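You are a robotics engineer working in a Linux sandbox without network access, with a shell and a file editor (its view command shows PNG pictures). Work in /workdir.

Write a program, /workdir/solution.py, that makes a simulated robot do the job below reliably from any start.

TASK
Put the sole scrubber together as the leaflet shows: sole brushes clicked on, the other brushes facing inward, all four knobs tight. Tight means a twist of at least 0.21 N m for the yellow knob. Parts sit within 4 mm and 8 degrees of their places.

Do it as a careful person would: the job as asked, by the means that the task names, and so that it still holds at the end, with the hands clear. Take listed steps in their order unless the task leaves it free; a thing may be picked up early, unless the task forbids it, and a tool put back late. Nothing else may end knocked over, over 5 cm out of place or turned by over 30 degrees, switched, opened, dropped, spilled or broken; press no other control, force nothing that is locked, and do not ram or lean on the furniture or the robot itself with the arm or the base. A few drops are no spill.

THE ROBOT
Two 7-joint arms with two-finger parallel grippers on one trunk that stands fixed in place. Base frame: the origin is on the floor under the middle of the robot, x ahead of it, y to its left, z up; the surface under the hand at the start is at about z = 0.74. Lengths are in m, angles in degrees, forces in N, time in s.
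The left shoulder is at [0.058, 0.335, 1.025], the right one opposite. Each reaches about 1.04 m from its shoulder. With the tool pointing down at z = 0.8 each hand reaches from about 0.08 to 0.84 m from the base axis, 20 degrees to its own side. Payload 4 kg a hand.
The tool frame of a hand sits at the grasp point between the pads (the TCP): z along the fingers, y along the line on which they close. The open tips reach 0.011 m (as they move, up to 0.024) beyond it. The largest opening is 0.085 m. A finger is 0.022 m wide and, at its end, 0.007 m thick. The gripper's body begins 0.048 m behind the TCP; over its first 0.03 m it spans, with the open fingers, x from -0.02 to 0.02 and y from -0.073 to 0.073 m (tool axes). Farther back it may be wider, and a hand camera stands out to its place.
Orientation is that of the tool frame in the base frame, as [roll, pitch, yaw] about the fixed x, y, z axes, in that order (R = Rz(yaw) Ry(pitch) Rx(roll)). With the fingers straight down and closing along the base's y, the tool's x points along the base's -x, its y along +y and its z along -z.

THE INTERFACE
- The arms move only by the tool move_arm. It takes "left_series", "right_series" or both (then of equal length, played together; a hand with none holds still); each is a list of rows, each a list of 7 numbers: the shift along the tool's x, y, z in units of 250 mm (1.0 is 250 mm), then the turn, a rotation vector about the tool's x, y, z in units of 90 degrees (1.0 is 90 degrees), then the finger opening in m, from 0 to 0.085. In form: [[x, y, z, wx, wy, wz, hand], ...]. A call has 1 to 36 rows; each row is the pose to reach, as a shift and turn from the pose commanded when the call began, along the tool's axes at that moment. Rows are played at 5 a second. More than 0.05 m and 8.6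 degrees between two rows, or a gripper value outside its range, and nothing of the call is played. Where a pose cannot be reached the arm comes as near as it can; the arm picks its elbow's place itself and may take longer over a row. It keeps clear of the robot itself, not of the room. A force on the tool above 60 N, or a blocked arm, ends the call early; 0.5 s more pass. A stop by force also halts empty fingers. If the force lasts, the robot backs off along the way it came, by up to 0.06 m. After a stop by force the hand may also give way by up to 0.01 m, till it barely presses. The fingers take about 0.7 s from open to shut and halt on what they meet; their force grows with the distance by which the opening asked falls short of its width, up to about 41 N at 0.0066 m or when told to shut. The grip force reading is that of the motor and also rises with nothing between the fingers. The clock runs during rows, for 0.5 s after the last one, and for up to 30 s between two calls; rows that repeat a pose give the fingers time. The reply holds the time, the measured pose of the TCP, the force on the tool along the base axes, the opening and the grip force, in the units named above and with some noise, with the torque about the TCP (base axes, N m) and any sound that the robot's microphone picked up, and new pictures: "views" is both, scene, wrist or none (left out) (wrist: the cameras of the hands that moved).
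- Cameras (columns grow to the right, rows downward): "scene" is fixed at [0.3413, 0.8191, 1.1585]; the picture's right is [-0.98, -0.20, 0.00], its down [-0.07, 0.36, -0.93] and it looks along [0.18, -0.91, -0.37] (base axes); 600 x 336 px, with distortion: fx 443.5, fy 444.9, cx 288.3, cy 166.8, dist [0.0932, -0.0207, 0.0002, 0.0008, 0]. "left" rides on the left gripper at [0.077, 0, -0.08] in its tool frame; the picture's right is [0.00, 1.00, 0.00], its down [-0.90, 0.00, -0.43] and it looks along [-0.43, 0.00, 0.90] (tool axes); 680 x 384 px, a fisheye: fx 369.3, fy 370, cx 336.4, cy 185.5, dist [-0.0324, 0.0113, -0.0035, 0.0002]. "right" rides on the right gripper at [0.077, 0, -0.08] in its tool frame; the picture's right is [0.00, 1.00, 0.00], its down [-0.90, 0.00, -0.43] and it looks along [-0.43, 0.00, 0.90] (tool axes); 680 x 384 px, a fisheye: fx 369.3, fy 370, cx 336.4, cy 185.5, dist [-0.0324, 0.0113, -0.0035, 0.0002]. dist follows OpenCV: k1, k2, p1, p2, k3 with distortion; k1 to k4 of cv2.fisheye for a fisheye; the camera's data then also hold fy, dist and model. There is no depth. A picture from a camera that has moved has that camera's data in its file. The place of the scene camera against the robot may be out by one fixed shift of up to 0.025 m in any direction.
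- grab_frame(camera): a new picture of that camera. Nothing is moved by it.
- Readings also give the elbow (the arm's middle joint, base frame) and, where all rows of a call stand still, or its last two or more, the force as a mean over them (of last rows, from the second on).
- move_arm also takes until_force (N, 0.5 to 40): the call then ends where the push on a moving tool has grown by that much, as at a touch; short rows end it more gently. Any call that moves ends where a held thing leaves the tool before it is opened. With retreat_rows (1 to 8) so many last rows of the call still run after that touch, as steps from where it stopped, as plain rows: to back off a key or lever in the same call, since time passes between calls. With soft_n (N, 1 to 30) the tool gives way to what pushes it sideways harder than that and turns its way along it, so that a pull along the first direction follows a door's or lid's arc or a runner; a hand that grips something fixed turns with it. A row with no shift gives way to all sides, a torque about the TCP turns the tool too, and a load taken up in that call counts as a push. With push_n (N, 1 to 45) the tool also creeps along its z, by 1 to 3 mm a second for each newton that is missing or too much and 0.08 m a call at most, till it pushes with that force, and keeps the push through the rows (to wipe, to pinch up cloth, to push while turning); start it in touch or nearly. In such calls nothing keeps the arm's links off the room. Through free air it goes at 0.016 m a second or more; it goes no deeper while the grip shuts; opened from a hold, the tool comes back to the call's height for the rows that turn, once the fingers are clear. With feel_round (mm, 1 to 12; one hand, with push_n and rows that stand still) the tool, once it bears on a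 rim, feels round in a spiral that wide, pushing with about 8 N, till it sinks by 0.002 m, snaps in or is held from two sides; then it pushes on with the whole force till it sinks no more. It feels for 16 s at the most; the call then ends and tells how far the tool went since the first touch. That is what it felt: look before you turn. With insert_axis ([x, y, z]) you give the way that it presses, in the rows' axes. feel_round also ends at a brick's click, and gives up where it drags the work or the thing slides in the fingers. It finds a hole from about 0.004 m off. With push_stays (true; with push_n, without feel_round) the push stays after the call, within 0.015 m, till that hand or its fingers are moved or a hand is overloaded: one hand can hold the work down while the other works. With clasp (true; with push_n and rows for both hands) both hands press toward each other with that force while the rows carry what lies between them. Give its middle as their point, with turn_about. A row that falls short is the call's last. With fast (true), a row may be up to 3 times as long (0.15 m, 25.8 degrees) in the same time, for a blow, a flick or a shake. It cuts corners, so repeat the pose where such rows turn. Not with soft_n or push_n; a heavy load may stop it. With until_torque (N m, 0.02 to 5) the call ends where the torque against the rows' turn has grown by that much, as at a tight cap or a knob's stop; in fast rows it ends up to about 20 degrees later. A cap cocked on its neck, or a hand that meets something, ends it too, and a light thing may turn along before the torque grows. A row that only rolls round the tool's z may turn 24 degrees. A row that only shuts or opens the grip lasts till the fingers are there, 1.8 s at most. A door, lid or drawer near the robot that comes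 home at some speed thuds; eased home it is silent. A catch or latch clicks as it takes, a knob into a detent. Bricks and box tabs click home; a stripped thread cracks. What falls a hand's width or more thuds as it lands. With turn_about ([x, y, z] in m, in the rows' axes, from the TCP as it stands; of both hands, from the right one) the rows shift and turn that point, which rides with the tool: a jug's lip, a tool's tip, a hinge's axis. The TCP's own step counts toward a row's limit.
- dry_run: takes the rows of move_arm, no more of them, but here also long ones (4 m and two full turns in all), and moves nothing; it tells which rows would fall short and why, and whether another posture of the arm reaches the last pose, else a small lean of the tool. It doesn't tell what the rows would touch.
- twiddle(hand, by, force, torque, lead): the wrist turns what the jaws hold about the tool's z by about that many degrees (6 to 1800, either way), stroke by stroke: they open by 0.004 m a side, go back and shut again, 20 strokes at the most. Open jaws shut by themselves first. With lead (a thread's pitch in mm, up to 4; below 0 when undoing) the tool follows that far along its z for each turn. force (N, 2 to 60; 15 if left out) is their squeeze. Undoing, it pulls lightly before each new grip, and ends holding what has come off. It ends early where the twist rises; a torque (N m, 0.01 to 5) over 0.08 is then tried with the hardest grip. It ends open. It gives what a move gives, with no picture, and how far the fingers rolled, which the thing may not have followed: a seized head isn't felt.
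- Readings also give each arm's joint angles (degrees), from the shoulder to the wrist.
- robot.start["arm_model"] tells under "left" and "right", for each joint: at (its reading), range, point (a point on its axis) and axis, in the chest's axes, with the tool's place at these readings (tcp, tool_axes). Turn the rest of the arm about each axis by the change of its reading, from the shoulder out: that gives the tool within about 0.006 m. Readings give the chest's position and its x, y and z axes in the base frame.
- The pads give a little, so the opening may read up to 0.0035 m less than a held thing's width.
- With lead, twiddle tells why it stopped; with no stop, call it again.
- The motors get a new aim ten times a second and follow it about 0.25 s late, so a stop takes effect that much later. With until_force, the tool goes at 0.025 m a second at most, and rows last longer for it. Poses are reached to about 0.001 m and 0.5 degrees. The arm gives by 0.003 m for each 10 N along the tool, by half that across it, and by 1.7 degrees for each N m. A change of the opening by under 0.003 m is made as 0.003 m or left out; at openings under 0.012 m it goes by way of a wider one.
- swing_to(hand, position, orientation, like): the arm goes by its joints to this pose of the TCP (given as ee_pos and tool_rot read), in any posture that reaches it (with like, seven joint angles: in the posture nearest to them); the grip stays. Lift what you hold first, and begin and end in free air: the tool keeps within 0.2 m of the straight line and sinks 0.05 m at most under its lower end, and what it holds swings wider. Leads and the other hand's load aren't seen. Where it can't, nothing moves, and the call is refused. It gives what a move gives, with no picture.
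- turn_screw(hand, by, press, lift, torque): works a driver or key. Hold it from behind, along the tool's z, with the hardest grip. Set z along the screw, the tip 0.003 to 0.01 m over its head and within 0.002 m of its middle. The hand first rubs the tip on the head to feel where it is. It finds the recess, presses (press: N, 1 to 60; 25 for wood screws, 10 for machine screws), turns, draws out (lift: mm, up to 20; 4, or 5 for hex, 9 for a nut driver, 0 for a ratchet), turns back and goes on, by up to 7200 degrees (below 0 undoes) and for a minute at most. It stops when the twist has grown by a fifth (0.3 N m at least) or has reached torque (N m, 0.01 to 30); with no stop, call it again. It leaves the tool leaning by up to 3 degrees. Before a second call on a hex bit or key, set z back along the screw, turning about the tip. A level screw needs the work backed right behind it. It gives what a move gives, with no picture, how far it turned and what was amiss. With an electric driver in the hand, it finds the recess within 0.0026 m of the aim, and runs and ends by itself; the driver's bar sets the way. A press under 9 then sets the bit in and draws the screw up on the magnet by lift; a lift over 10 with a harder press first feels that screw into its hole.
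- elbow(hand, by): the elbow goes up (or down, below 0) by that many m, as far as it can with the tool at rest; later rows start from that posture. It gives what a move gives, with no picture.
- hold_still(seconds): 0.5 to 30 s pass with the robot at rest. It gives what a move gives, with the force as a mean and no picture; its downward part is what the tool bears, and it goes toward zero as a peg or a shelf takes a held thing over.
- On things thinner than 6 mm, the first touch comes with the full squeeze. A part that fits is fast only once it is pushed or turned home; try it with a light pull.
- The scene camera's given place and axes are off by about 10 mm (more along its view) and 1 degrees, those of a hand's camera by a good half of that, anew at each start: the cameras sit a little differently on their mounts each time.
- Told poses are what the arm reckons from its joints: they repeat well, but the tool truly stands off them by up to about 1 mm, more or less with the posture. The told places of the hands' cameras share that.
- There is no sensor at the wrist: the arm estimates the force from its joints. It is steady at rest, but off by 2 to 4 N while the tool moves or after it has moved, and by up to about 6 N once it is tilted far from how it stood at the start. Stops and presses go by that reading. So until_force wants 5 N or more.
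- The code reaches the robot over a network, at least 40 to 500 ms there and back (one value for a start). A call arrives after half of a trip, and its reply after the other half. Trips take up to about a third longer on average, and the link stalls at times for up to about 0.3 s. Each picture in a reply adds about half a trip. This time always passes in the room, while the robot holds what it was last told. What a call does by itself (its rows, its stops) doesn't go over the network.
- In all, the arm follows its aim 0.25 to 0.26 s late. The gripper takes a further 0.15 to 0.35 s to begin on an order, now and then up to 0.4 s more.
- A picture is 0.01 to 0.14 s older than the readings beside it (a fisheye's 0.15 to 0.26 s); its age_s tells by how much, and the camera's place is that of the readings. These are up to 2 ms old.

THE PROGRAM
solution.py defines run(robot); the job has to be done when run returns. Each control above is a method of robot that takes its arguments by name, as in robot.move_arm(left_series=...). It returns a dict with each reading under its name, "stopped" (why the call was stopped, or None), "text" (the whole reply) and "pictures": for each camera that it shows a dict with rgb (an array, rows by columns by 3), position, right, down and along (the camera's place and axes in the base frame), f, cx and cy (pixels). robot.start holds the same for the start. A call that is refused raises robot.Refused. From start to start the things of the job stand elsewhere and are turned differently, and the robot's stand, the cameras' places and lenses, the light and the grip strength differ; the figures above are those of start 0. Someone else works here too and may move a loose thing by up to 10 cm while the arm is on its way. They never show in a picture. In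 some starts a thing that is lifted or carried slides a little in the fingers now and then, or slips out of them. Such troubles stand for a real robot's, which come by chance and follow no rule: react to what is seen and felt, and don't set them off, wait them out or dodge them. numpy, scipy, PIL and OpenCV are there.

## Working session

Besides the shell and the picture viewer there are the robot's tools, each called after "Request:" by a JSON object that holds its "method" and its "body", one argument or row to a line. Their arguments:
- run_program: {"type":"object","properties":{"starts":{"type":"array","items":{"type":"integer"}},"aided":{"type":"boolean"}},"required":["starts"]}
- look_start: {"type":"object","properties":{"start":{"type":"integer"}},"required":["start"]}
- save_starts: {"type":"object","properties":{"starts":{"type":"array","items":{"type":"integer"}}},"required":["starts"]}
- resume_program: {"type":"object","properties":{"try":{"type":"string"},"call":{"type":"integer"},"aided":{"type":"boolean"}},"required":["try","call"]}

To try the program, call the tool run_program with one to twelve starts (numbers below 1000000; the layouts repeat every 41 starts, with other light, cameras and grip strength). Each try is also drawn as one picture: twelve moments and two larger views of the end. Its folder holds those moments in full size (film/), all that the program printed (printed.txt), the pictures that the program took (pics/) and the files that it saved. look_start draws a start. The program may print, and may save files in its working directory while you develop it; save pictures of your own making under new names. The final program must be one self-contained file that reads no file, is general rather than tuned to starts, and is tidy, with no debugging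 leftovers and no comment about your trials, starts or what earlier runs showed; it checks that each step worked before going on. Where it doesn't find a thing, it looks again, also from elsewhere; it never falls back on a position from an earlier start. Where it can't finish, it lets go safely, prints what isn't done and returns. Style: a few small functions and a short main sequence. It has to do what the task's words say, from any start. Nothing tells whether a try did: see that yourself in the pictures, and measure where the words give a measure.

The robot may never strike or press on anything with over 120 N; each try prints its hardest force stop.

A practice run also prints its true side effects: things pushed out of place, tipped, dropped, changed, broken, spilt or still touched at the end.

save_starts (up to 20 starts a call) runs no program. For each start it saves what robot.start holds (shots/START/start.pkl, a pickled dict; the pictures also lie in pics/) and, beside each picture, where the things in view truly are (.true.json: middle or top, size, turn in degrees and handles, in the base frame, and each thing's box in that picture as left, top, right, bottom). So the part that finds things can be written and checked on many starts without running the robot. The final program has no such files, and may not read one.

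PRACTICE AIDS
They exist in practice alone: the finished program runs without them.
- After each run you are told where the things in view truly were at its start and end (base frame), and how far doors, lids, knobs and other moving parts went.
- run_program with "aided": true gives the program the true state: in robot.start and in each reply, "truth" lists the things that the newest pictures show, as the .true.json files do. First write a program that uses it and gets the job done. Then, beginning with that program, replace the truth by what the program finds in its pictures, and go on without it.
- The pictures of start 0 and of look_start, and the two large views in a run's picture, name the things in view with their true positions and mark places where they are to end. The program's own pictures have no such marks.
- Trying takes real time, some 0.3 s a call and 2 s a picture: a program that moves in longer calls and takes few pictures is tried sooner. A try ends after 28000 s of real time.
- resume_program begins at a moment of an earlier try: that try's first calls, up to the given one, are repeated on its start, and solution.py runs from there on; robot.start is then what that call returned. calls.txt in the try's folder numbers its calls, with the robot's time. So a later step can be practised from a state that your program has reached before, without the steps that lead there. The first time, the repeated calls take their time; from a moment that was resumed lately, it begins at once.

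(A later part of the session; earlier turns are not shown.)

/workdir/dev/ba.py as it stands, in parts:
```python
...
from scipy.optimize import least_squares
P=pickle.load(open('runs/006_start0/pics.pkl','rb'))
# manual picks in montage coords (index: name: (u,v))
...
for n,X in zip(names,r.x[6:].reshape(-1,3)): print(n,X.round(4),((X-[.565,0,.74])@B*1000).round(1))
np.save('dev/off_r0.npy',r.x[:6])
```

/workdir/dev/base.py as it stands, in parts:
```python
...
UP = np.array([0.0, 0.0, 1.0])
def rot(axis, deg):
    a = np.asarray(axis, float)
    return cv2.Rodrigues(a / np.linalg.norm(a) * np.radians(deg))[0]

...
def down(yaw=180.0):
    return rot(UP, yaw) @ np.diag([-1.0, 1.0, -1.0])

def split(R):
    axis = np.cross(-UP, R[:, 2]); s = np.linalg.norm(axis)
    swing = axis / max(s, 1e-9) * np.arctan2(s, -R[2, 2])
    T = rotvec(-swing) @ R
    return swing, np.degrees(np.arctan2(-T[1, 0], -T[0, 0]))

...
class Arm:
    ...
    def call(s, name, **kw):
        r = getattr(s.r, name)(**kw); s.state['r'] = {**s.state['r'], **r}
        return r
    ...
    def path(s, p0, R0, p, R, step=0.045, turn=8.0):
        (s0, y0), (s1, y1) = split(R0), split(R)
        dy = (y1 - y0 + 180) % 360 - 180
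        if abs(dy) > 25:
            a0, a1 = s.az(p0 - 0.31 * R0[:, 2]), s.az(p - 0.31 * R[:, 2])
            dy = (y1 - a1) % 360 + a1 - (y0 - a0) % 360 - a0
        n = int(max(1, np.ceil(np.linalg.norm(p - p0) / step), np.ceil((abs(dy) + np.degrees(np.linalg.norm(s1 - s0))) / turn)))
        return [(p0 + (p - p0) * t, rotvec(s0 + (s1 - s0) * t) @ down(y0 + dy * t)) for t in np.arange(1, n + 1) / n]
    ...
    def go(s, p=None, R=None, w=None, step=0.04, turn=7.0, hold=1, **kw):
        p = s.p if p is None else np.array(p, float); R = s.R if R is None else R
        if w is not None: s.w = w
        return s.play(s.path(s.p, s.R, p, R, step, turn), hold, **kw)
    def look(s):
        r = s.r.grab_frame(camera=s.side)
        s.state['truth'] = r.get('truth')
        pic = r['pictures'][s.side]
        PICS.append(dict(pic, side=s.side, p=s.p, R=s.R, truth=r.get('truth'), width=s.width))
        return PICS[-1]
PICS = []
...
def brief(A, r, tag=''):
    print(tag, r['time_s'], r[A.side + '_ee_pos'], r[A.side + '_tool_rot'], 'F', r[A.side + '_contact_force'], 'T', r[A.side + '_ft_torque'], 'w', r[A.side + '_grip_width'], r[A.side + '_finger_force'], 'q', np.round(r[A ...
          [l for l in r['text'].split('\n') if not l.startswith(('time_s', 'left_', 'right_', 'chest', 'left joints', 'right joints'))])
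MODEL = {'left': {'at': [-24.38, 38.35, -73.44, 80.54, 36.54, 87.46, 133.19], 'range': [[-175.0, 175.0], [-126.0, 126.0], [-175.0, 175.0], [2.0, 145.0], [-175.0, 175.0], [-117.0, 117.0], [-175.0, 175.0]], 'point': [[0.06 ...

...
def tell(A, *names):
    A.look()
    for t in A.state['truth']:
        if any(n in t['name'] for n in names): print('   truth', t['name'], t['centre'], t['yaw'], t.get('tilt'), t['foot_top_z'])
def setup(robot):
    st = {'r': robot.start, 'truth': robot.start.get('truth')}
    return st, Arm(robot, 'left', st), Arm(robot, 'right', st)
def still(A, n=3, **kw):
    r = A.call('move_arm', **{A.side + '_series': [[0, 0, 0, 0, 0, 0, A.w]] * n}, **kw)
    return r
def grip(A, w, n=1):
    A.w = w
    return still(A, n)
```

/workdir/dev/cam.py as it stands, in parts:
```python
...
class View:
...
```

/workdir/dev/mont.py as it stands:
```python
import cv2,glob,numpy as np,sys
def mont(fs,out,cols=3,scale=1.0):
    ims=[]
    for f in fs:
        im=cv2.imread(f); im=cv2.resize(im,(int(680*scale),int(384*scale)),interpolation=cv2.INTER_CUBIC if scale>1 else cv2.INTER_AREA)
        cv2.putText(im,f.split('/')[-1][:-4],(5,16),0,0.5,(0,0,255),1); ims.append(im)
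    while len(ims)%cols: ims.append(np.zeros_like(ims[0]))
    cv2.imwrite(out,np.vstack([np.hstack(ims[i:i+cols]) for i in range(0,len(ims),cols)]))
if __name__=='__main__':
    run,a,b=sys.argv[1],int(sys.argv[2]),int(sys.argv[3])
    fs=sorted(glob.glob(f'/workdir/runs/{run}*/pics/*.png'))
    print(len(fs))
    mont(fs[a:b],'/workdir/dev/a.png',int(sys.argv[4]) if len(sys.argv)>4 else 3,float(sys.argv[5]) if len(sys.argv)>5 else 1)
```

View /workdir/runs/007_start21/film.png

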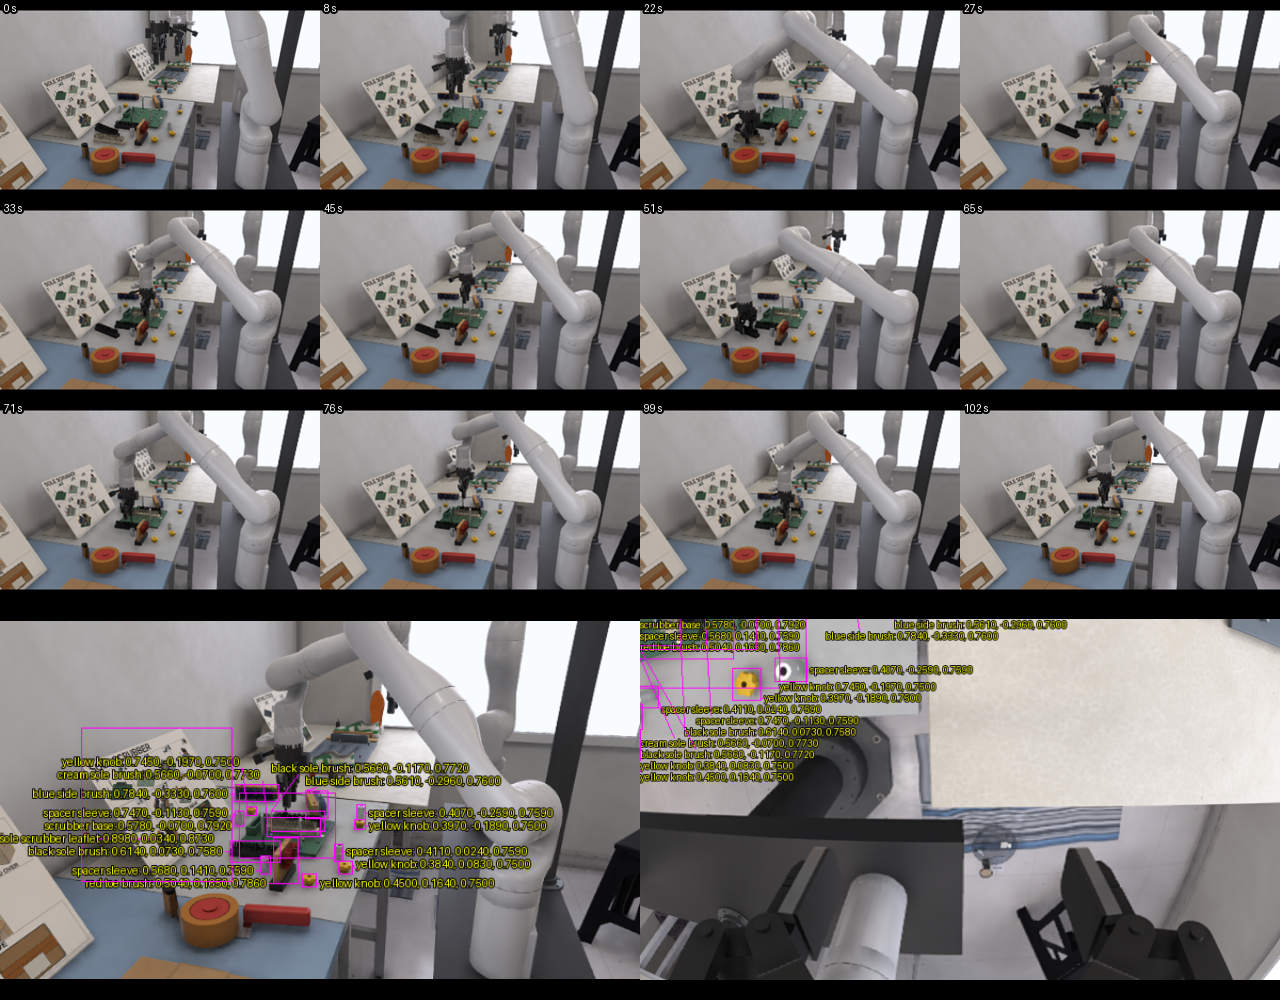

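```bash
cd /workdir
sed -n 30,40p runs/007_start21/calls.txt
python3 - <<'EOF'
t=open('dev/base.py').read()
t=t.replace("r['stopped'],\n          [l for l in r['text'].split('\\n') if not l.startswith(('time_s',","(r['stopped'] or '')[8:90],\n          [l[:150] for l in r['text'].split('\\n') if not l.startswith(('stop', 'time_s',")
open('dev/base.py','w').write(t)
EOF
cat dev/base.py > solution.py; cat >> solution.py <<'EOF'

def pick(A, x, y, z, yaw, w, high=0.92):
    A.go([A.p[0], A.p[1], high]); A.go([x, y, high], down(yaw), w); A.go([x, y, z + 0.04], down(yaw))
    brief(A, A.go([x, y, z], down(yaw), step=0.01, until_force=10), 'down')
    brief(A, grip(A, 0.0), 'grip')
    A.go([x, y, high], down(yaw))
def run(robot):
    st, L, R = setup(robot)
    B = np.array([0.578, -0.07, 0.74])
    # toe brush: plate is on the +x side? bristles face -x
    L.go([0.504, 0.165, 0.92], down(270), 0.06); tell(L, 'toe')
    pick(L, 0.504, 0.165, 0.825, 270, 0.055, 0.95); tell(L, 'toe')
    T = rot([1, 0, 0], -20) @ down(270)
    L.go([0.504, 0.165, 0.825], down(270), step=0.02); grip(L, 0.055)
    L.go([0.504, 0.165, 0.87], T); L.go([0.504, 0.165, 0.825], T); brief(L, grip(L, 0)); L.go([0.504, 0.165, 0.95], T)
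    L.go([0.661, -0.07, 0.95], T); tell(L, 'toe')
    brief(L, L.go([0.661, -0.07, 0.875], T, hold=2)); tell(L, 'toe')
    brief(L, L.go([0.661, -0.07, 0.83], T, step=0.004, until_force=6), 'touch')
    brief(L, still(L, 8, push_n=12, feel_round=5, insert_axis=(T.T @ -UP).tolist()), 'feel'); tell(L, 'toe')
    grip(L, 0.055); L.go(L.p + [0, 0, 0.1]); tell(L, 'toe')
    L.go([0.35, 0.4, 1.0], down(180))
    R.go([0.407, -0.259, 0.95], down(180))
    for (x, y), (px, py), err in (((0.407, -0.259), (-0.064, -0.0945), 0.0), ((0.411, 0.024), (0.04, -0.0945), 0.003)):
        pick(R, x, y, 0.785, 180, 0.04)
        t = B + [px + err, py, 0]
        R.go([t[0], t[1], 0.92], down(180)); R.go([t[0], t[1], 0.9], down(180), hold=2); tell(R, 'sleeve')
        brief(R, R.go([t[0], t[1], 0.87], down(180), step=0.003, until_force=6), 'touch')
        if R.p[2] > 0.875: brief(R, still(R, 8, push_n=8, feel_round=5), 'feel')
        brief(R, R.go([R.p[0], R.p[1], 0.82], down(180), step=0.005, until_force=8), 'lower'); tell(R, 'sleeve')
        brief(R, grip(R, 0.04)); R.go(R.p + [0, 0, 0.1]); tell(R, 'sleeve')
    pickle.dump(PICS, open('pics.pkl', 'wb'))
EOF
```

```text
30 61.3 s move_arm
31 64.7 s move_arm
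32 65.9 s move_arm
33 67.5 s move_arm
34 67.6 s grab_frame
35 69.5 s move_arm
36 70.7 s move_arm
37 72.2 s move_arm
38 73.6 s move_arm
39 75.0 s move_arm
40 76.5 s move_arm
```

```bash
cd /workdir && cat > dev/ov.py <<'EOF'
import sys; sys.path.insert(0,'dev')
from cam import *
import pickle
P=pickle.load(open('runs/006_start0/pics.pkl','rb')); off=np.load('dev/off_r0.npy')
a=np.radians(-92);B=np.array([[np.cos(a),-np.sin(a),0],[np.sin(a),np.cos(a),0],[0,0,1]])
def rect(i,z):
    X,Y=np.meshgrid(np.arange(-0.07,0.07,0.00025),np.arange(0.125,0.06,-0.00025))
    W=np.stack([X,Y,np.full_like(X,z)],-1)@B.T+[.565,0,.74]
    uv=View(P[i],off).px(W).astype(np.float32)
    im=cv2.remap(P[i]['rgb'][:,:,::-1],uv[...,0],uv[...,1],cv2.INTER_CUBIC)
    im=np.clip(im*1.8,0,255).astype(np.uint8)
    for y in np.arange(0.07,0.125,0.01): r=int(round((0.125-y)/0.00025)); im[r,::4]=(0,0,255); cv2.putText(im,'%d'%round(y*1000),(0,r),0,0.4,(255,255,255))
    for x in np.arange(-0.06,0.07,0.01): c=int(round((x+0.07)/0.00025)); im[::4,c]=(0,0,255)
    return im
cv2.imwrite('dev/a.png',np.vstack([np.hstack([rect(i,z) for i in (0,3,6)]) for z in (0.034,0.04)]))
EOF
python3 dev/ov.py
```

```text
(no output)
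```

View /workdir/dev/a.png

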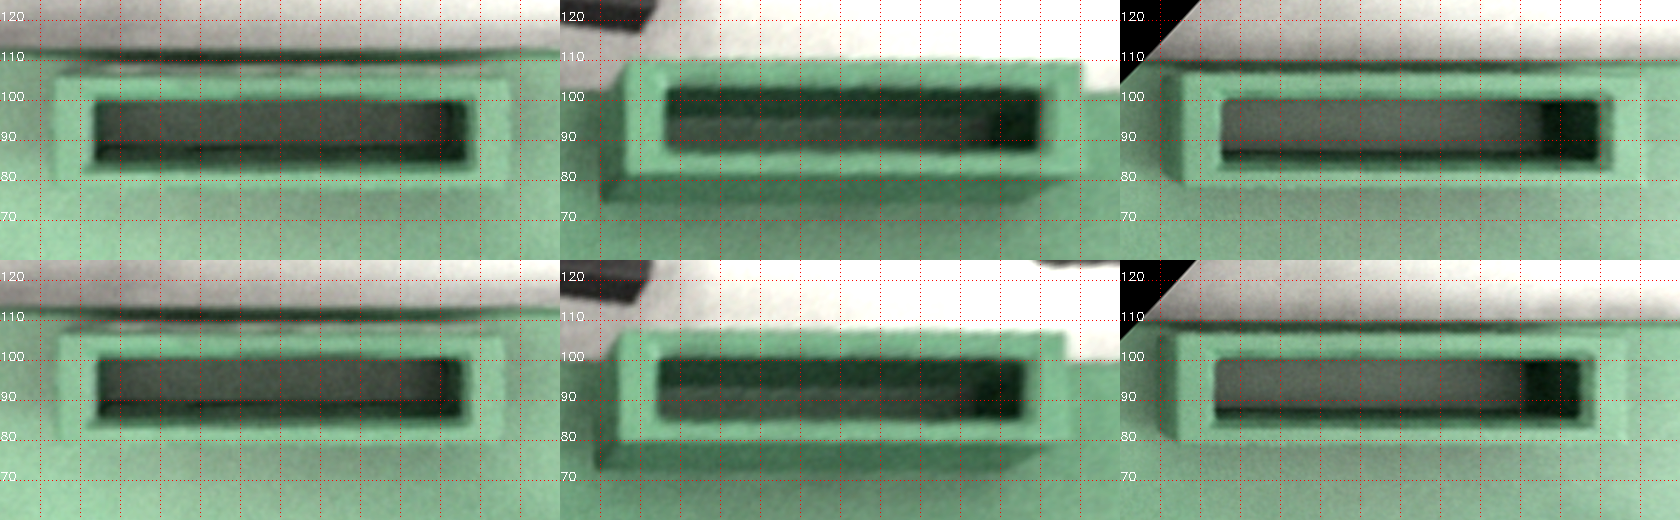

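Request:
{"method": "resume_program", "body": {
  "try": "007_start21",
  "call": 34,
  "aided": true
}}

```text
start 21: the program ran to its end; ended at 175 s after 58 calls; force stops 0; side effects: none; picture: runs/008_start21/film.png
truly, at the start (base frame, m): scrubber base middle [0.578, -0.07, 0.792], turned -90.0 degrees; red toe brush middle [0.504, 0.165, 0.786], turned -90.0 degrees; blue side brush middle [0.561, -0.296, 0.76], turned -155.0 degrees; blue side brush middle [0.784, -0.333, 0.76], turned 98.0 degrees; spacer sleeve middle [0.568, 0.141, 0.759], turned -27.0 degrees; spacer sleeve middle [0.411, 0.024, 0.759], turned -71.0 degrees; spacer sleeve middle [0.407, -0.259, 0.759], turned -143.0 degrees; spacer sleeve middle [0.747, -0.113, 0.759], turned -112.0 degrees; black sole brush middle [0.614, 0.073, 0.758], turned 90.0 degrees; cream sole brush middle [0.648, 0.224, 0.758], turned -88.0 degrees; black sole brush middle [0.699, 0.149, 0.758], turned -110.0 degrees; yellow knob middle [0.384, 0.083, 0.75], turned -152.0 degrees; yellow knob middle [0.45, 0.164, 0.75], turned -46.0 degrees; yellow knob middle [0.745, -0.197, 0.75], turned -93.0 degrees; yellow knob middle [0.397, -0.189, 0.75], turned -77.0 degrees; red tape gun middle [0.547, 0.374, 0.769], turned 10.0 degrees
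truly, at the end (base frame, m): scrubber base middle [0.578, -0.07, 0.792], turned -90.0 degrees; red toe brush middle [0.658, -0.069, 0.8], turned -90.0 degrees; blue side brush middle [0.561, -0.296, 0.76], turned -155.0 degrees; blue side brush middle [0.784, -0.333, 0.76], turned 98.0 degrees; spacer sleeve middle [0.568, 0.141, 0.759], turned -27.0 degrees; spacer sleeve middle [0.618, -0.164, 0.773], turned -74.0 degrees; spacer sleeve middle [0.514, -0.165, 0.773], turned -146.0 degrees; spacer sleeve middle [0.747, -0.113, 0.759], turned -112.0 degrees; black sole brush middle [0.614, 0.073, 0.758], turned 90.0 degrees; cream sole brush middle [0.566, -0.07, 0.772], turned -90.0 degrees; black sole brush middle [0.566, -0.117, 0.772], turned -90.0 degrees; yellow knob middle [0.384, 0.083, 0.75], turned -152.0 degrees; yellow knob middle [0.45, 0.164, 0.75], turned -46.0 degrees; yellow knob middle [0.745, -0.197, 0.75], turned -93.0 degrees; yellow knob middle [0.397, -0.189, 0.75], turned -77.0 degrees; red tape gun middle [0.547, 0.374, 0.769], turned 10.0 degrees
 0.759] -27.0 0 [0.74, 0.779]
   truth spacer sleeve [0.411, 0.024, 0.759] -71.0 0 [0.74, 0.779]
   truth spacer sleeve [0.514, -0.165, 0.794] -144.0 0 [0.775, 0.814]
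   truth spacer sleeve [0.747, -0.113, 0.759] -112.0 0 [0.74, 0.779]
 144.6 [0.5142, -0.1647, 0.8202] [179.8, 0.0, -0.1] F [0.7, -3.0, 0.0] T [0.34, 0.13, 0.15] w 0.04 0.0 q [11, 40, -14, 96, 13, 46, -31]  []
   truth spacer sleeve [0.568, 0.141, 0.759] -27.0 0 [0.74, 0.779]
   truth spacer sleeve [0.411, 0.024, 0.759] -71.0 0 [0.74, 0.779]
   truth spacer sleeve [0.514, -0.165, 0.773] -146.0 0 [0.754, 0.793]
   truth spacer sleeve [0.747, -0.113, 0.759] -112.0 0 [0.74, 0.779]
down 153.1 [0.4108, 0.024, 0.785] [-179.9, 0.1, 0.3] F [-0.2, -0.8, -0.9] T [-0.02, 0.05, 0.17] w 0.04 0.0 q [36, 45, -14, 95, 15, 42, -57]  []
grip 154.5 [0.4113, 0.0242, 0.7852] [-179.9, 0.0, 0.4] F [0.0, -0.4, -1.5] T [0.02, 0.03, 0.02] w 0.02 39.6 q [36, 45, -14, 94, 15, 43, -57]  []
   truth spacer sleeve [0.568, 0.141, 0.759] -27.0 0 [0.74, 0.779]
   truth spacer sleeve [0.62, -0.164, 0.874] -72.0 0 [0.855, 0.894]
   truth spacer sleeve [0.514, -0.165, 0.773] -146.0 0 [0.754, 0.793]
   truth spacer sleeve [0.747, -0.113, 0.759] -112.0 0 [0.74, 0.779]
touch 162.2 [0.6207, -0.1642, 0.8889] [-179.9, 0.2, 0.0] F [0.2, -2.3, -0.8] T [0.31, 0.16, -0.06] w 0.02 39.8 q [9, 46, -15, 68, 11, 68, -24] in row 7 (right hand): the force on the tool changed by as much as was asked; the  []
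feel 171.0 [0.619, -0.1642, 0.809] [-180.0, 0.5, 0.0] F [-0.9, -1.7, 1.3] T [0.22, -0.24, 0.05] w 0.02 39.9 q [10, 51, -13, 73, 12, 58, -25]  ['the right tool went since the first touch: [-0.0014, -0.0002, -0.0792]']
lower 172.4 [0.6185, -0.1644, 0.82] [-179.9, 0.0, 0.0] F [-0.3, -2.7, -0.9] T [0.48, -0.15, -0.14] w 0.02 39.6 q [10, 50, -14, 73, 12, 58, -25]  []
   truth spacer sleeve [0.568, 0.141, 0.759] -27.0 0 [0.74, 0.779]
   truth spacer sleeve [0.618, -0.164, 0.794] -72.0 0 [0.775, 0.814]
   truth spacer sleeve [0.514, -0.165, 0.773] -146.0 0 [0.754, 0.793]
   truth spacer sleeve [0.747, -0.113, 0.759] -112.0 0 [0.74, 0.779]
 173.8 [0.6185, -0.1644, 0.8198] [-179.9, 0.0, 0.0] F [-0.3, -2.6, -0.6] T [0.47, -0.17, -0.14] w 0.04 0.1 q [10, 50, -14, 73, 12, 58, -25]  []
   truth spacer sleeve [0.568, 0.141, 0.759] -27.0 0 [0.74, 0.779]
   truth spacer sleeve [0.618, -0.164, 0.773] -74.0 0 [0.754, 0.793]
   truth spacer sleeve [0.514, -0.165, 0.773] -146.0 0 [0.754, 0.793]
   truth spacer sleeve [0.747, -0.113, 0.759] -112.0 0 [0.74, 0.779]
```

```bash
cd /workdir && grep -v "truth spacer" runs/008_start21/printed.txt | head -20 | cut -c1-300;  python3 dev/mont.py 008 0 12 3 0.9
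```

```text
   truth red toe brush [0.504, 0.165, 0.786] -90.0 0 [0.744, 0.829]
down 77.2 [0.5043, 0.1649, 0.8252] [-179.8, 0.1, 90.2] F [0.5, 0.4, 0.9] T [0.0, 0.16, -0.16] w 0.0557 0.0 q [33, 38, 20, 99, -17, 46, -95]  []
grip 78.7 [0.5044, 0.1649, 0.8258] [179.8, 0.1, 90.2] F [0.0, 0.7, 3.0] T [-0.06, 0.1, -0.21] w 0.0319 40.1 q [34, 38, 20, 99, -17, 46, -95]  []
   truth red toe brush [0.504, 0.165, 0.91] -90.0 0 [0.867, 0.953]
 88.2 [0.504, 0.1648, 0.8244] [-179.8, 20.4, 90.2] F [-0.8, 0.1, 1.8] T [-0.03, -0.04, -0.04] w 0.0319 39.8 q [11, 37, 6, 105, -37, 42, -68]  []
   truth red toe brush [0.662, -0.07, 0.912] -90.0 0 [0.87, 0.955]
 93.9 [0.6603, -0.0697, 0.8755] [179.7, 20.1, 90.2] F [-0.3, -0.3, 0.2] T [-0.01, -0.15, -0.06] w 0.0319 40.1 q [30, 59, 10, 45, -29, 70, -106]  []
   truth red toe brush [0.661, -0.069, 0.838] -90.0 1 [0.795, 0.88]
touch 97.2 [0.6616, -0.0698, 0.8386] [-180.0, 19.9, 90.0] F [-0.4, 0.2, 1.9] T [0.13, 0.08, -0.04] w 0.0319 40.3 q [29, 62, 10, 46, -29, 66, -105] in row 12 (left hand): the force on the tool changed by as much as was asked; the  []
feel 114.5 [0.6621, -0.0696, 0.8379] [179.8, 20.6, 89.6] F [-15.2, -1.6, 9.9] T [-0.04, 0.78, 0.34] w 0.0319 40.4 q [29, 62, 9, 47, -29, 66, -104]  ['the left tool went since the first touch: [0.0007, 0.0003, -0.0007]']
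   truth red toe brush [0.662, -0.069, 0.801] -90.0 0 [0.758, 0.843]
   truth red toe brush [0.658, -0.069, 0.8] -90.0 5 [0.757, 0.844]
down 131.2 [0.4066, -0.2593, 0.7851] [180.0, -0.1, 0.1] F [-0.4, -0.9, -0.3] T [0.19, 0.01, 0.0] w 0.0405 0.1 q [3, 33, -11, 123, 14, 25, -25]  []
grip 132.6 [0.4066, -0.2593, 0.7852] [180.0, -0.1, 0.1] F [-0.3, -0.9, -0.1] T [0.19, -0.01, -0.01] w 0.02 40.1 q [3, 33, -11, 123, 14, 25, -25]  []
touch 140.3 [0.5146, -0.1648, 0.8692] [-179.7, -0.2, 0.0] F [-0.5, -0.7, -1.1] T [0.29, 0.27, 0.0] w 0.02 39.9 q [9, 35, -16, 94, 12, 52, -30]  []
lower 143.2 [0.5142, -0.1646, 0.8202] [179.8, 0.0, -0.1] F [0.6, -2.8, -0.3] T [0.36, 0.13, 0.15] w 0.02 39.6 q [11, 40, -14, 96, 13, 46, -31]  []
 144.6 [0.5142, -0.1647, 0.8202] [179.8, 0.0, -0.1] F [0.7, -3.0, 0.0] T [0.34, 0.13, 0.15] w 0.04 0.0 q [11, 40, -14, 96, 13, 46, -31]  []
down 153.1 [0.4108, 0.024, 0.785] [-179.9, 0.1, 0.3] F [-0.2, -0.8, -0.9] T [-0.02, 0.05, 0.17] w 0.04 0.0 q [36, 45, -14, 95, 15, 42, -57]  []
grip 154.5 [0.4113, 0.0242, 0.7852] [-179.9, 0.0, 0.4] F [0.0, -0.4, -1.5] T [0.02, 0.03, 0.02] w 0.02 39.6 q [36, 45, -14, 94, 15, 43, -57]  []
touch 162.2 [0.6207, -0.1642, 0.8889] [-179.9, 0.2, 0.0] F [0.2, -2.3, -0.8] T [0.31, 0.16, -0.06] w 0.02 39.8 q [9, 46, -15, 68, 11, 68, -24] in row 7 (right hand): the force on the tool changed by as much as was asked; the  []
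13
```

View /workdir/dev/a.png

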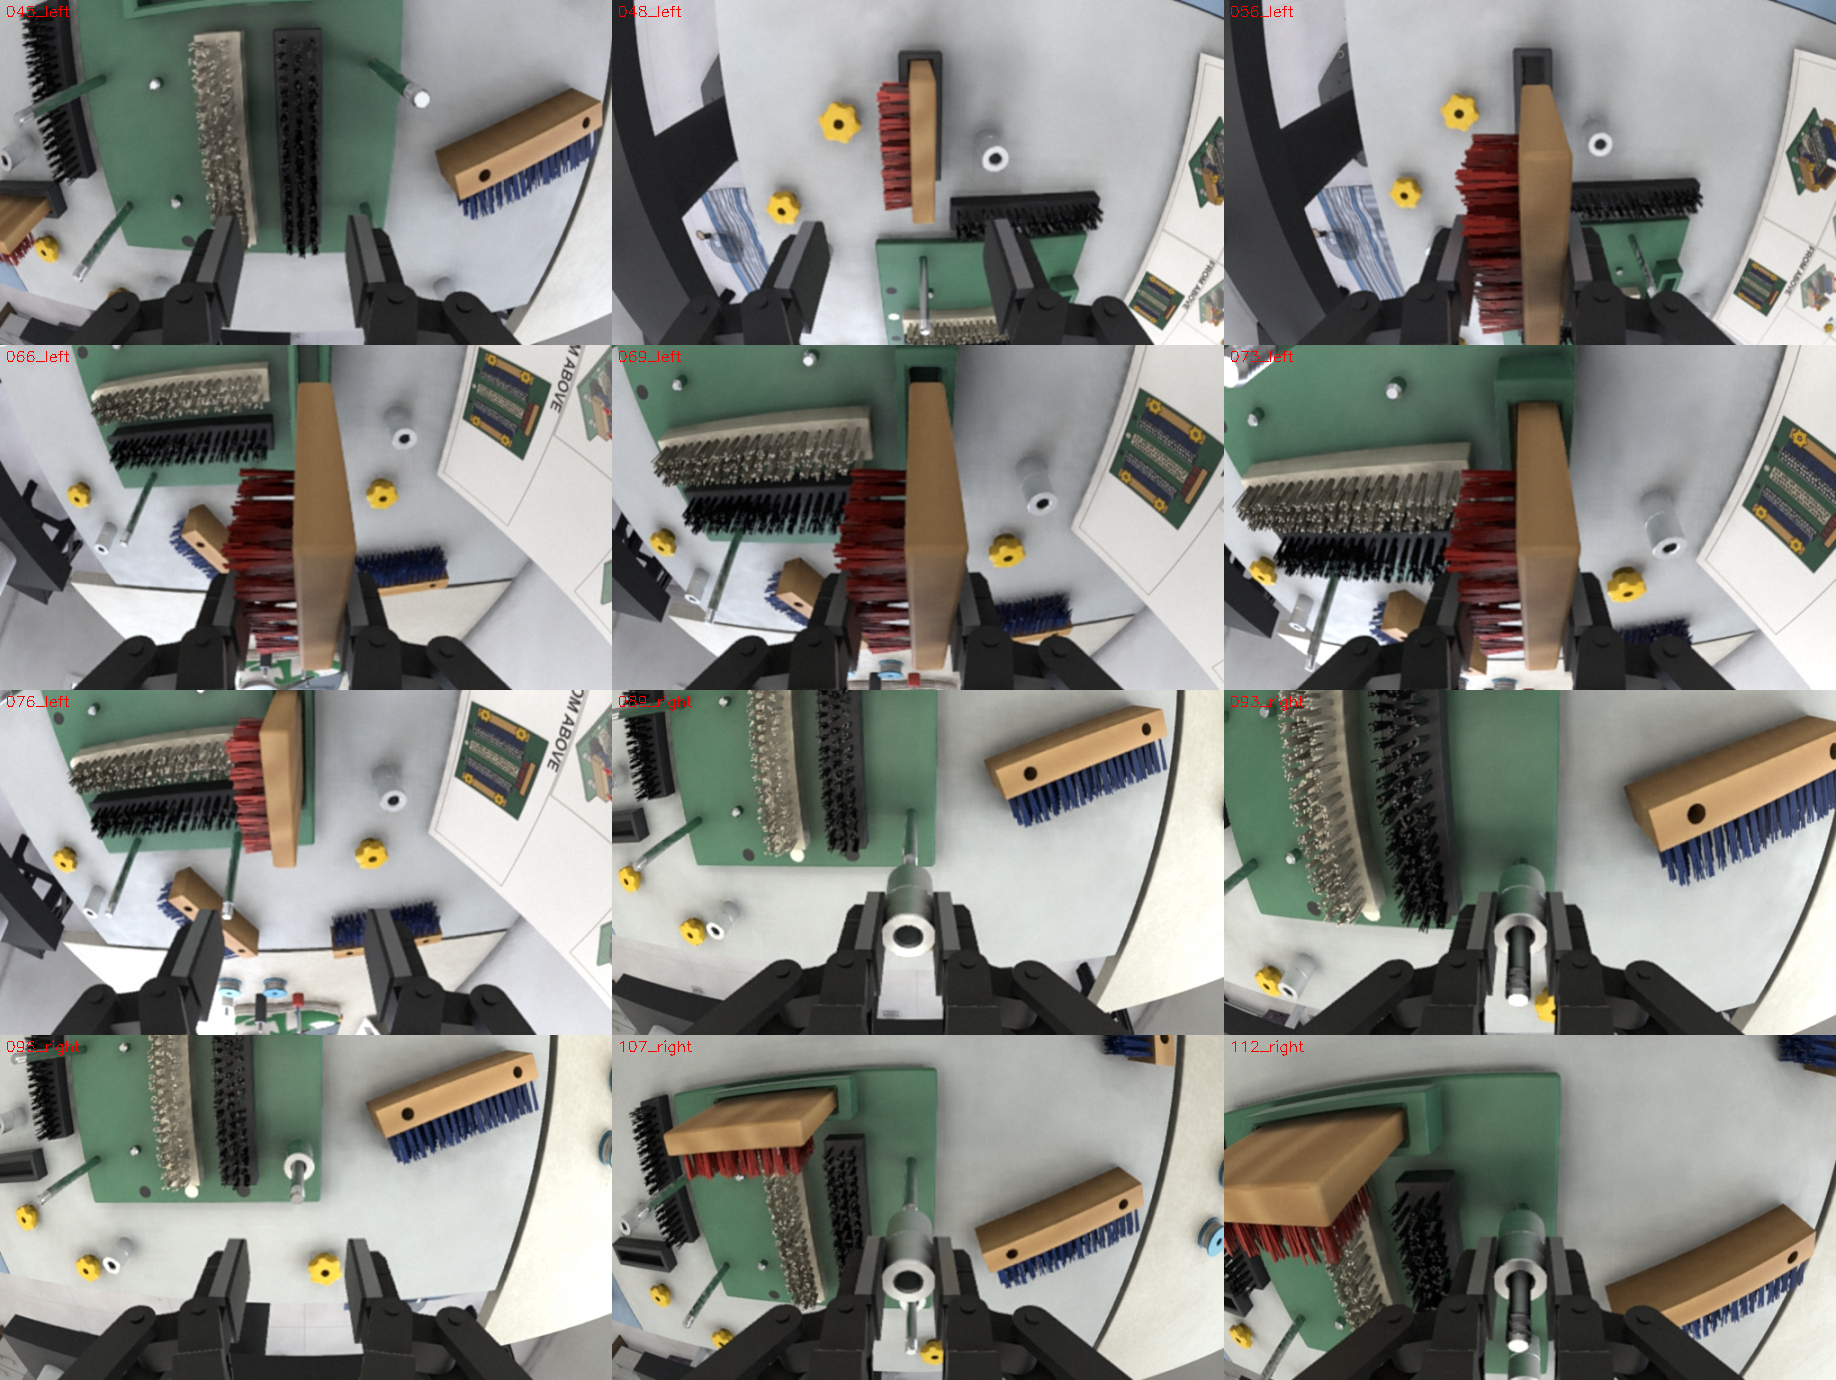

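```bash
cd /workdir
tail -2 runs/008_start21/calls.txt
cat dev/base.py > solution.py; cat >> solution.py <<'EOF'

def pick(A, x, y, z, yaw, w, high=0.92):
    A.go([A.p[0], A.p[1], high]); A.go([x, y, high], down(yaw), w); A.go([x, y, z + 0.04], down(yaw))
    brief(A, A.go([x, y, z], down(yaw), step=0.01, until_force=10), 'down')
    brief(A, grip(A, 0.0), 'grip')
    A.go([x, y, high], down(yaw))
def run(robot):
    st, L, R = setup(robot)
    pick(R, 0.561, -0.296, 0.775, 295, 0.075)
    R.go([0.568, -0.1515, 0.92], down(180)); R.go([0.568, -0.1515, 0.89], down(180), hold=2); tell(R, 'side')
    brief(R, R.go([0.568, -0.1515, 0.865], down(180), step=0.003, until_force=6), 'touch')
    if R.p[2] > 0.87: brief(R, still(R, 8, push_n=10, feel_round=5), 'feel')
    brief(R, R.go([R.p[0], R.p[1], 0.82], down(180), step=0.005, until_force=8), 'lower'); tell(R, 'side')
    brief(R, grip(R, 0.07)); R.go(R.p + [0, 0, 0.1]); tell(R, 'side', 'base')
    pick(R, 0.397, -0.189, 0.7723, 163, 0.05)
    R.go([0.514, -0.1645, 0.92], down(180)); R.go([0.514, -0.1645, 0.885], down(180), hold=2); tell(R, 'knob')
    brief(R, R.go([0.514, -0.1645, 0.86], down(180), step=0.002, until_force=6), 'touch'); tell(R, 'knob')
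    for i in range(5):
        r = R.call('twiddle', hand='right', by=360, force=15, torque=0.25, lead=2.0)
        brief(R, r, 'twiddle'); print(r['text'].split('\n')[-3:]); tell(R, 'knob', 'base')
    pickle.dump(PICS, open('pics.pkl', 'wb'))
EOF
```

```text
91 175.2 s move_arm
92 175.4 s grab_frame
```

Request:
{"method": "resume_program", "body": {
  "try": "008_start21",
  "call": 92,
  "aided": true
}}

```text
start 21: the program ran to its end; ended at 371 s after 36 calls; force stops 0; side effects: none; picture: runs/009_start21/film.png
truly, at the start (base frame, m): scrubber base middle [0.578, -0.07, 0.792], turned -90.0 degrees; red toe brush middle [0.504, 0.165, 0.786], turned -90.0 degrees; blue side brush middle [0.561, -0.296, 0.76], turned -155.0 degrees; blue side brush middle [0.784, -0.333, 0.76], turned 98.0 degrees; spacer sleeve middle [0.568, 0.141, 0.759], turned -27.0 degrees; spacer sleeve middle [0.411, 0.024, 0.759], turned -71.0 degrees; spacer sleeve middle [0.407, -0.259, 0.759], turned -143.0 degrees; spacer sleeve middle [0.747, -0.113, 0.759], turned -112.0 degrees; black sole brush middle [0.614, 0.073, 0.758], turned 90.0 degrees; cream sole brush middle [0.648, 0.224, 0.758], turned -88.0 degrees; black sole brush middle [0.699, 0.149, 0.758], turned -110.0 degrees; yellow knob middle [0.384, 0.083, 0.75], turned -152.0 degrees; yellow knob middle [0.45, 0.164, 0.75], turned -46.0 degrees; yellow knob middle [0.745, -0.197, 0.75], turned -93.0 degrees; yellow knob middle [0.397, -0.189, 0.75], turned -77.0 degrees; red tape gun middle [0.547, 0.374, 0.769], turned 10.0 degrees
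truly, at the end (base frame, m): scrubber base middle [0.578, -0.07, 0.792], turned -90.0 degrees; red toe brush middle [0.658, -0.069, 0.8], turned -90.0 degrees; blue side brush middle [0.566, -0.15, 0.813], turned 90.0 degrees; blue side brush middle [0.784, -0.333, 0.76], turned 98.0 degrees; spacer sleeve middle [0.568, 0.141, 0.759], turned -27.0 degrees; spacer sleeve middle [0.618, -0.164, 0.773], turned -74.0 degrees; spacer sleeve middle [0.514, -0.165, 0.773], turned -146.0 degrees; spacer sleeve middle [0.747, -0.113, 0.759], turned -112.0 degrees; black sole brush middle [0.614, 0.073, 0.758], turned 90.0 degrees; cream sole brush middle [0.566, -0.07, 0.772], turned -90.0 degrees; black sole brush middle [0.566, -0.117, 0.772], turned -90.0 degrees; yellow knob middle [0.384, 0.083, 0.75], turned -152.0 degrees; yellow knob middle [0.45, 0.164, 0.75], turned -46.0 degrees; yellow knob middle [0.745, -0.197, 0.75], turned -93.0 degrees; yellow knob middle [0.514, -0.164, 0.844], turned -60.0 degrees; red tape gun middle [0.547, 0.374, 0.769], turned 10.0 degrees
.839, 0.859]
twiddle 273.2 [0.5147, -0.1643, 0.8688] [179.9, -0.3, 179.9] F [-0.2, -0.7, 1.0] T [0.2, 0.06, -0.19] w 0.0429 0.1 q [50, 42, 50, 95, -36, 61, -169]  ['fingers rolled: 360.0', 'strokes: 3']
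['chest axes: [[1.0, 0.0, 0.0], [0.0, 1.0, 0.0], [0.0, 0.0, 1.0]]', 'fingers rolled: 360.0', 'strokes: 3']
   truth scrubber base [0.578, -0.07, 0.792] -90.0 0 [0.74, 0.844]
   truth yellow knob [0.384, 0.083, 0.75] -152.0 0 [0.74, 0.76]
   truth yellow knob [0.45, 0.164, 0.75] -46.0 0 [0.74, 0.76]
   truth yellow knob [0.745, -0.197, 0.75] -93.0 0 [0.74, 0.76]
   truth yellow knob [0.514, -0.164, 0.848] -60.0 0 [0.838, 0.858]
twiddle 306.3 [0.5138, -0.1644, 0.8675] [179.5, 0.1, -180.0] F [1.2, -1.6, -0.7] T [0.4, 0.25, -0.03] w 0.0429 0.0 q [50, 41, 49, 96, -36, 60, -169]  ['fingers rolled: 360.0', 'strokes: 3']
['chest axes: [[1.0, 0.0, 0.0], [0.0, 1.0, 0.0], [0.0, 0.0, 1.0]]', 'fingers rolled: 360.0', 'strokes: 3']
   truth scrubber base [0.578, -0.07, 0.792] -90.0 0 [0.74, 0.844]
   truth yellow knob [0.384, 0.083, 0.75] -152.0 0 [0.74, 0.76]
   truth yellow knob [0.45, 0.164, 0.75] -46.0 0 [0.74, 0.76]
   truth yellow knob [0.745, -0.197, 0.75] -93.0 0 [0.74, 0.76]
   truth yellow knob [0.514, -0.164, 0.847] -60.0 0 [0.837, 0.857]
twiddle 338.8 [0.5139, -0.1642, 0.8663] [179.5, 0.4, -179.9] F [1.2, -1.2, -0.6] T [0.27, 0.24, -0.01] w 0.0429 0.1 q [50, 41, 50, 96, -36, 60, -168]  ['fingers rolled: 360.0', 'strokes: 3']
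['chest axes: [[1.0, 0.0, 0.0], [0.0, 1.0, 0.0], [0.0, 0.0, 1.0]]', 'fingers rolled: 360.0', 'strokes: 3']
   truth scrubber base [0.578, -0.07, 0.792] -90.0 0 [0.74, 0.844]
   truth yellow knob [0.384, 0.083, 0.75] -152.0 0 [0.74, 0.76]
   truth yellow knob [0.45, 0.164, 0.75] -46.0 0 [0.74, 0.76]
   truth yellow knob [0.745, -0.197, 0.75] -93.0 0 [0.74, 0.76]
   truth yellow knob [0.514, -0.164, 0.845] -60.0 0 [0.835, 0.855]
twiddle 371.1 [0.5141, -0.1641, 0.8648] [-180.0, 0.1, -179.8] F [-0.5, -2.0, -0.1] T [0.43, -0.09, 0.0] w 0.0429 0.0 q [50, 42, 50, 96, -36, 60, -168]  ['fingers rolled: 360.0', 'strokes: 3']
['chest axes: [[1.0, 0.0, 0.0], [0.0, 1.0, 0.0], [0.0, 0.0, 1.0]]', 'fingers rolled: 360.0', 'strokes: 3']
   truth scrubber base [0.578, -0.07, 0.792] -90.0 0 [0.74, 0.844]
   truth yellow knob [0.384, 0.083, 0.75] -152.0 0 [0.74, 0.76]
   truth yellow knob [0.45, 0.164, 0.75] -46.0 0 [0.74, 0.76]
   truth yellow knob [0.745, -0.197, 0.75] -93.0 0 [0.74, 0.76]
   truth yellow knob [0.514, -0.164, 0.844] -60.0 0 [0.834, 0.854]
```

```bash
cd /workdir; grep -v "0.75\] " runs/009_start21/printed.txt | head -50 | cut -c1-400;  python3 dev/mont.py 009 0 12 3 0.9
```

```text
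down 184.6 [0.5608, -0.2962, 0.7753] [180.0, 0.0, 114.9] F [0.7, -2.5, -0.5] T [0.32, 0.2, 0.01] w 0.0748 0.1 q [-18, 51, -36, 94, 38, 48, 80]  []
grip 186.5 [0.5608, -0.2963, 0.7755] [180.0, 0.0, 114.9] F [0.7, -2.5, -0.5] T [0.32, 0.2, -0.03] w 0.0499 39.5 q [-18, 51, -36, 94, 38, 48, 80]  []
   truth blue side brush [0.567, -0.151, 0.875] 90.0 0 [0.855, 0.895]
   truth blue side brush [0.784, -0.333, 0.76] 98.0 1 [0.74, 0.78]
touch 196.5 [0.5679, -0.1511, 0.8683] [-179.9, 0.0, 0.2] F [-0.3, -1.8, -1.1] T [0.55, -0.17, 0.11] w 0.0499 39.4 q [11, 41, -14, 82, 10, 58, -27] in row 10 (right hand): the force on the tool changed by as much as was asked; the []
lower 197.6 [0.5677, -0.1511, 0.8683] [-179.9, 0.0, 0.2] F [-0.8, -2.3, -0.5] T [0.5, 0.05, -0.06] w 0.0499 40.0 q [12, 41, -14, 82, 10, 58, -27] in row 3 (right hand): the force on the tool changed by as much as was asked; the  []
   truth blue side brush [0.567, -0.151, 0.853] 90.0 0 [0.833, 0.873]
   truth blue side brush [0.784, -0.333, 0.76] 98.0 1 [0.74, 0.78]
 199.3 [0.5678, -0.1511, 0.8683] [-179.9, 0.0, 0.2] F [-0.6, -2.9, -0.9] T [0.46, 0.01, 0.07] w 0.07 0.1 q [12, 41, -14, 82, 10, 58, -27]  []
   truth scrubber base [0.578, -0.07, 0.792] -90.0 0 [0.74, 0.844]
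   truth blue side brush [0.567, -0.147, 0.85] 90.0 14 [0.825, 0.876]
   truth blue side brush [0.784, -0.333, 0.76] 98.0 1 [0.74, 0.78]
down 207.8 [0.3975, -0.1888, 0.7724] [-179.9, -0.1, -17.0] F [-0.1, -2.1, -0.6] T [0.26, 0.06, -0.02] w 0.0499 0.0 q [18, 35, -6, 122, 9, 24, -48]  []
grip 209.7 [0.3976, -0.1888, 0.7725] [-179.9, -0.1, -17.0] F [-0.1, -1.9, -0.6] T [0.25, 0.04, -0.02] w 0.0284 39.9 q [18, 35, -6, 122, 9, 24, -48]  []
   truth yellow knob [0.513, -0.164, 0.865] -60.0 1 [0.854, 0.875]
touch 217.0 [0.5152, -0.1642, 0.8712] [-179.7, -0.2, 0.1] F [0.3, -2.9, -0.7] T [0.4, 0.18, -0.05] w 0.0284 39.9 q [11, 35, -14, 94, 10, 52, -28] in row 11 (right hand): the force on the tool changed by as much as was asked; the []
   truth yellow knob [0.514, -0.164, 0.85] -60.0 0 [0.84, 0.86]
twiddle 240.3 [0.5149, -0.1642, 0.87] [-179.8, 0.1, 179.8] F [-0.8, -2.4, -1.0] T [0.23, 0.06, -0.18] w 0.0429 0.1 q [51, 42, 50, 95, -36, 61, -169]  ['fingers rolled: 360.0', 'strokes: 3']
['chest axes: [[1.0, 0.0, 0.0], [0.0, 1.0, 0.0], [0.0, 0.0, 1.0]]', 'fingers rolled: 360.0', 'strokes: 3']
   truth scrubber base [0.578, -0.07, 0.792] -90.0 0 [0.74, 0.844]
   truth yellow knob [0.514, -0.164, 0.849] -60.0 0 [0.839, 0.859]
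twiddle 273.2 [0.5147, -0.1643, 0.8688] [179.9, -0.3, 179.9] F [-0.2, -0.7, 1.0] T [0.2, 0.06, -0.19] w 0.0429 0.1 q [50, 42, 50, 95, -36, 61, -169]  ['fingers rolled: 360.0', 'strokes: 3']
['chest axes: [[1.0, 0.0, 0.0], [0.0, 1.0, 0.0], [0.0, 0.0, 1.0]]', 'fingers rolled: 360.0', 'strokes: 3']
   truth scrubber base [0.578, -0.07, 0.792] -90.0 0 [0.74, 0.844]
   truth yellow knob [0.514, -0.164, 0.848] -60.0 0 [0.838, 0.858]
twiddle 306.3 [0.5138, -0.1644, 0.8675] [179.5, 0.1, -180.0] F [1.2, -1.6, -0.7] T [0.4, 0.25, -0.03] w 0.0429 0.0 q [50, 41, 49, 96, -36, 60, -169]  ['fingers rolled: 360.0', 'strokes: 3']
['chest axes: [[1.0, 0.0, 0.0], [0.0, 1.0, 0.0], [0.0, 0.0, 1.0]]', 'fingers rolled: 360.0', 'strokes: 3']
   truth scrubber base [0.578, -0.07, 0.792] -90.0 0 [0.74, 0.844]
   truth yellow knob [0.514, -0.164, 0.847] -60.0 0 [0.837, 0.857]
twiddle 338.8 [0.5139, -0.1642, 0.8663] [179.5, 0.4, -179.9] F [1.2, -1.2, -0.6] T [0.27, 0.24, -0.01] w 0.0429 0.1 q [50, 41, 50, 96, -36, 60, -168]  ['fingers rolled: 360.0', 'strokes: 3']
['chest axes: [[1.0, 0.0, 0.0], [0.0, 1.0, 0.0], [0.0, 0.0, 1.0]]', 'fingers rolled: 360.0', 'strokes: 3']
   truth scrubber base [0.578, -0.07, 0.792] -90.0 0 [0.74, 0.844]
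   truth yellow knob [0.514, -0.164, 0.845] -60.0 0 [0.835, 0.855]
twiddle 371.1 [0.5141, -0.1641, 0.8648] [-180.0, 0.1, -179.8] F [-0.5, -2.0, -0.1] T [0.43, -0.09, 0.0] w 0.0429 0.0 q [50, 42, 50, 96, -36, 60, -168]  ['fingers rolled: 360.0', 'strokes: 3']
['chest axes: [[1.0, 0.0, 0.0], [0.0, 1.0, 0.0], [0.0, 0.0, 1.0]]', 'fingers rolled: 360.0', 'strokes: 3']
   truth scrubber base [0.578, -0.07, 0.792] -90.0 0 [0.74, 0.844]
   truth yellow knob [0.514, -0.164, 0.844] -60.0 0 [0.834, 0.854]
11
```

```bash
cd /workdir
tail -1 runs/009_start21/calls.txt
cat dev/base.py > solution.py; cat >> solution.py <<'EOF'

def run(robot):
    st, L, R = setup(robot)
    for tq in (0.25, 0.3, 0.4, 0.5, 0.7, 0.9):
        r = R.call('twiddle', hand='right', by=720, force=15, torque=tq, lead=1.25)
        brief(R, r, 'twiddle %s' % tq); print({k: v for k, v in r.items() if not k.startswith(('left', 'right', 'chest', 'text', 'truth'))})
        R.look()
        for t in st['truth']:
            if t['name'] == 'scrubber base' or t['name'] == 'yellow knob' and t['centre'][2] > 0.8: print('    ', t)
EOF
```

```text
128 371.2 s grab_frame
```

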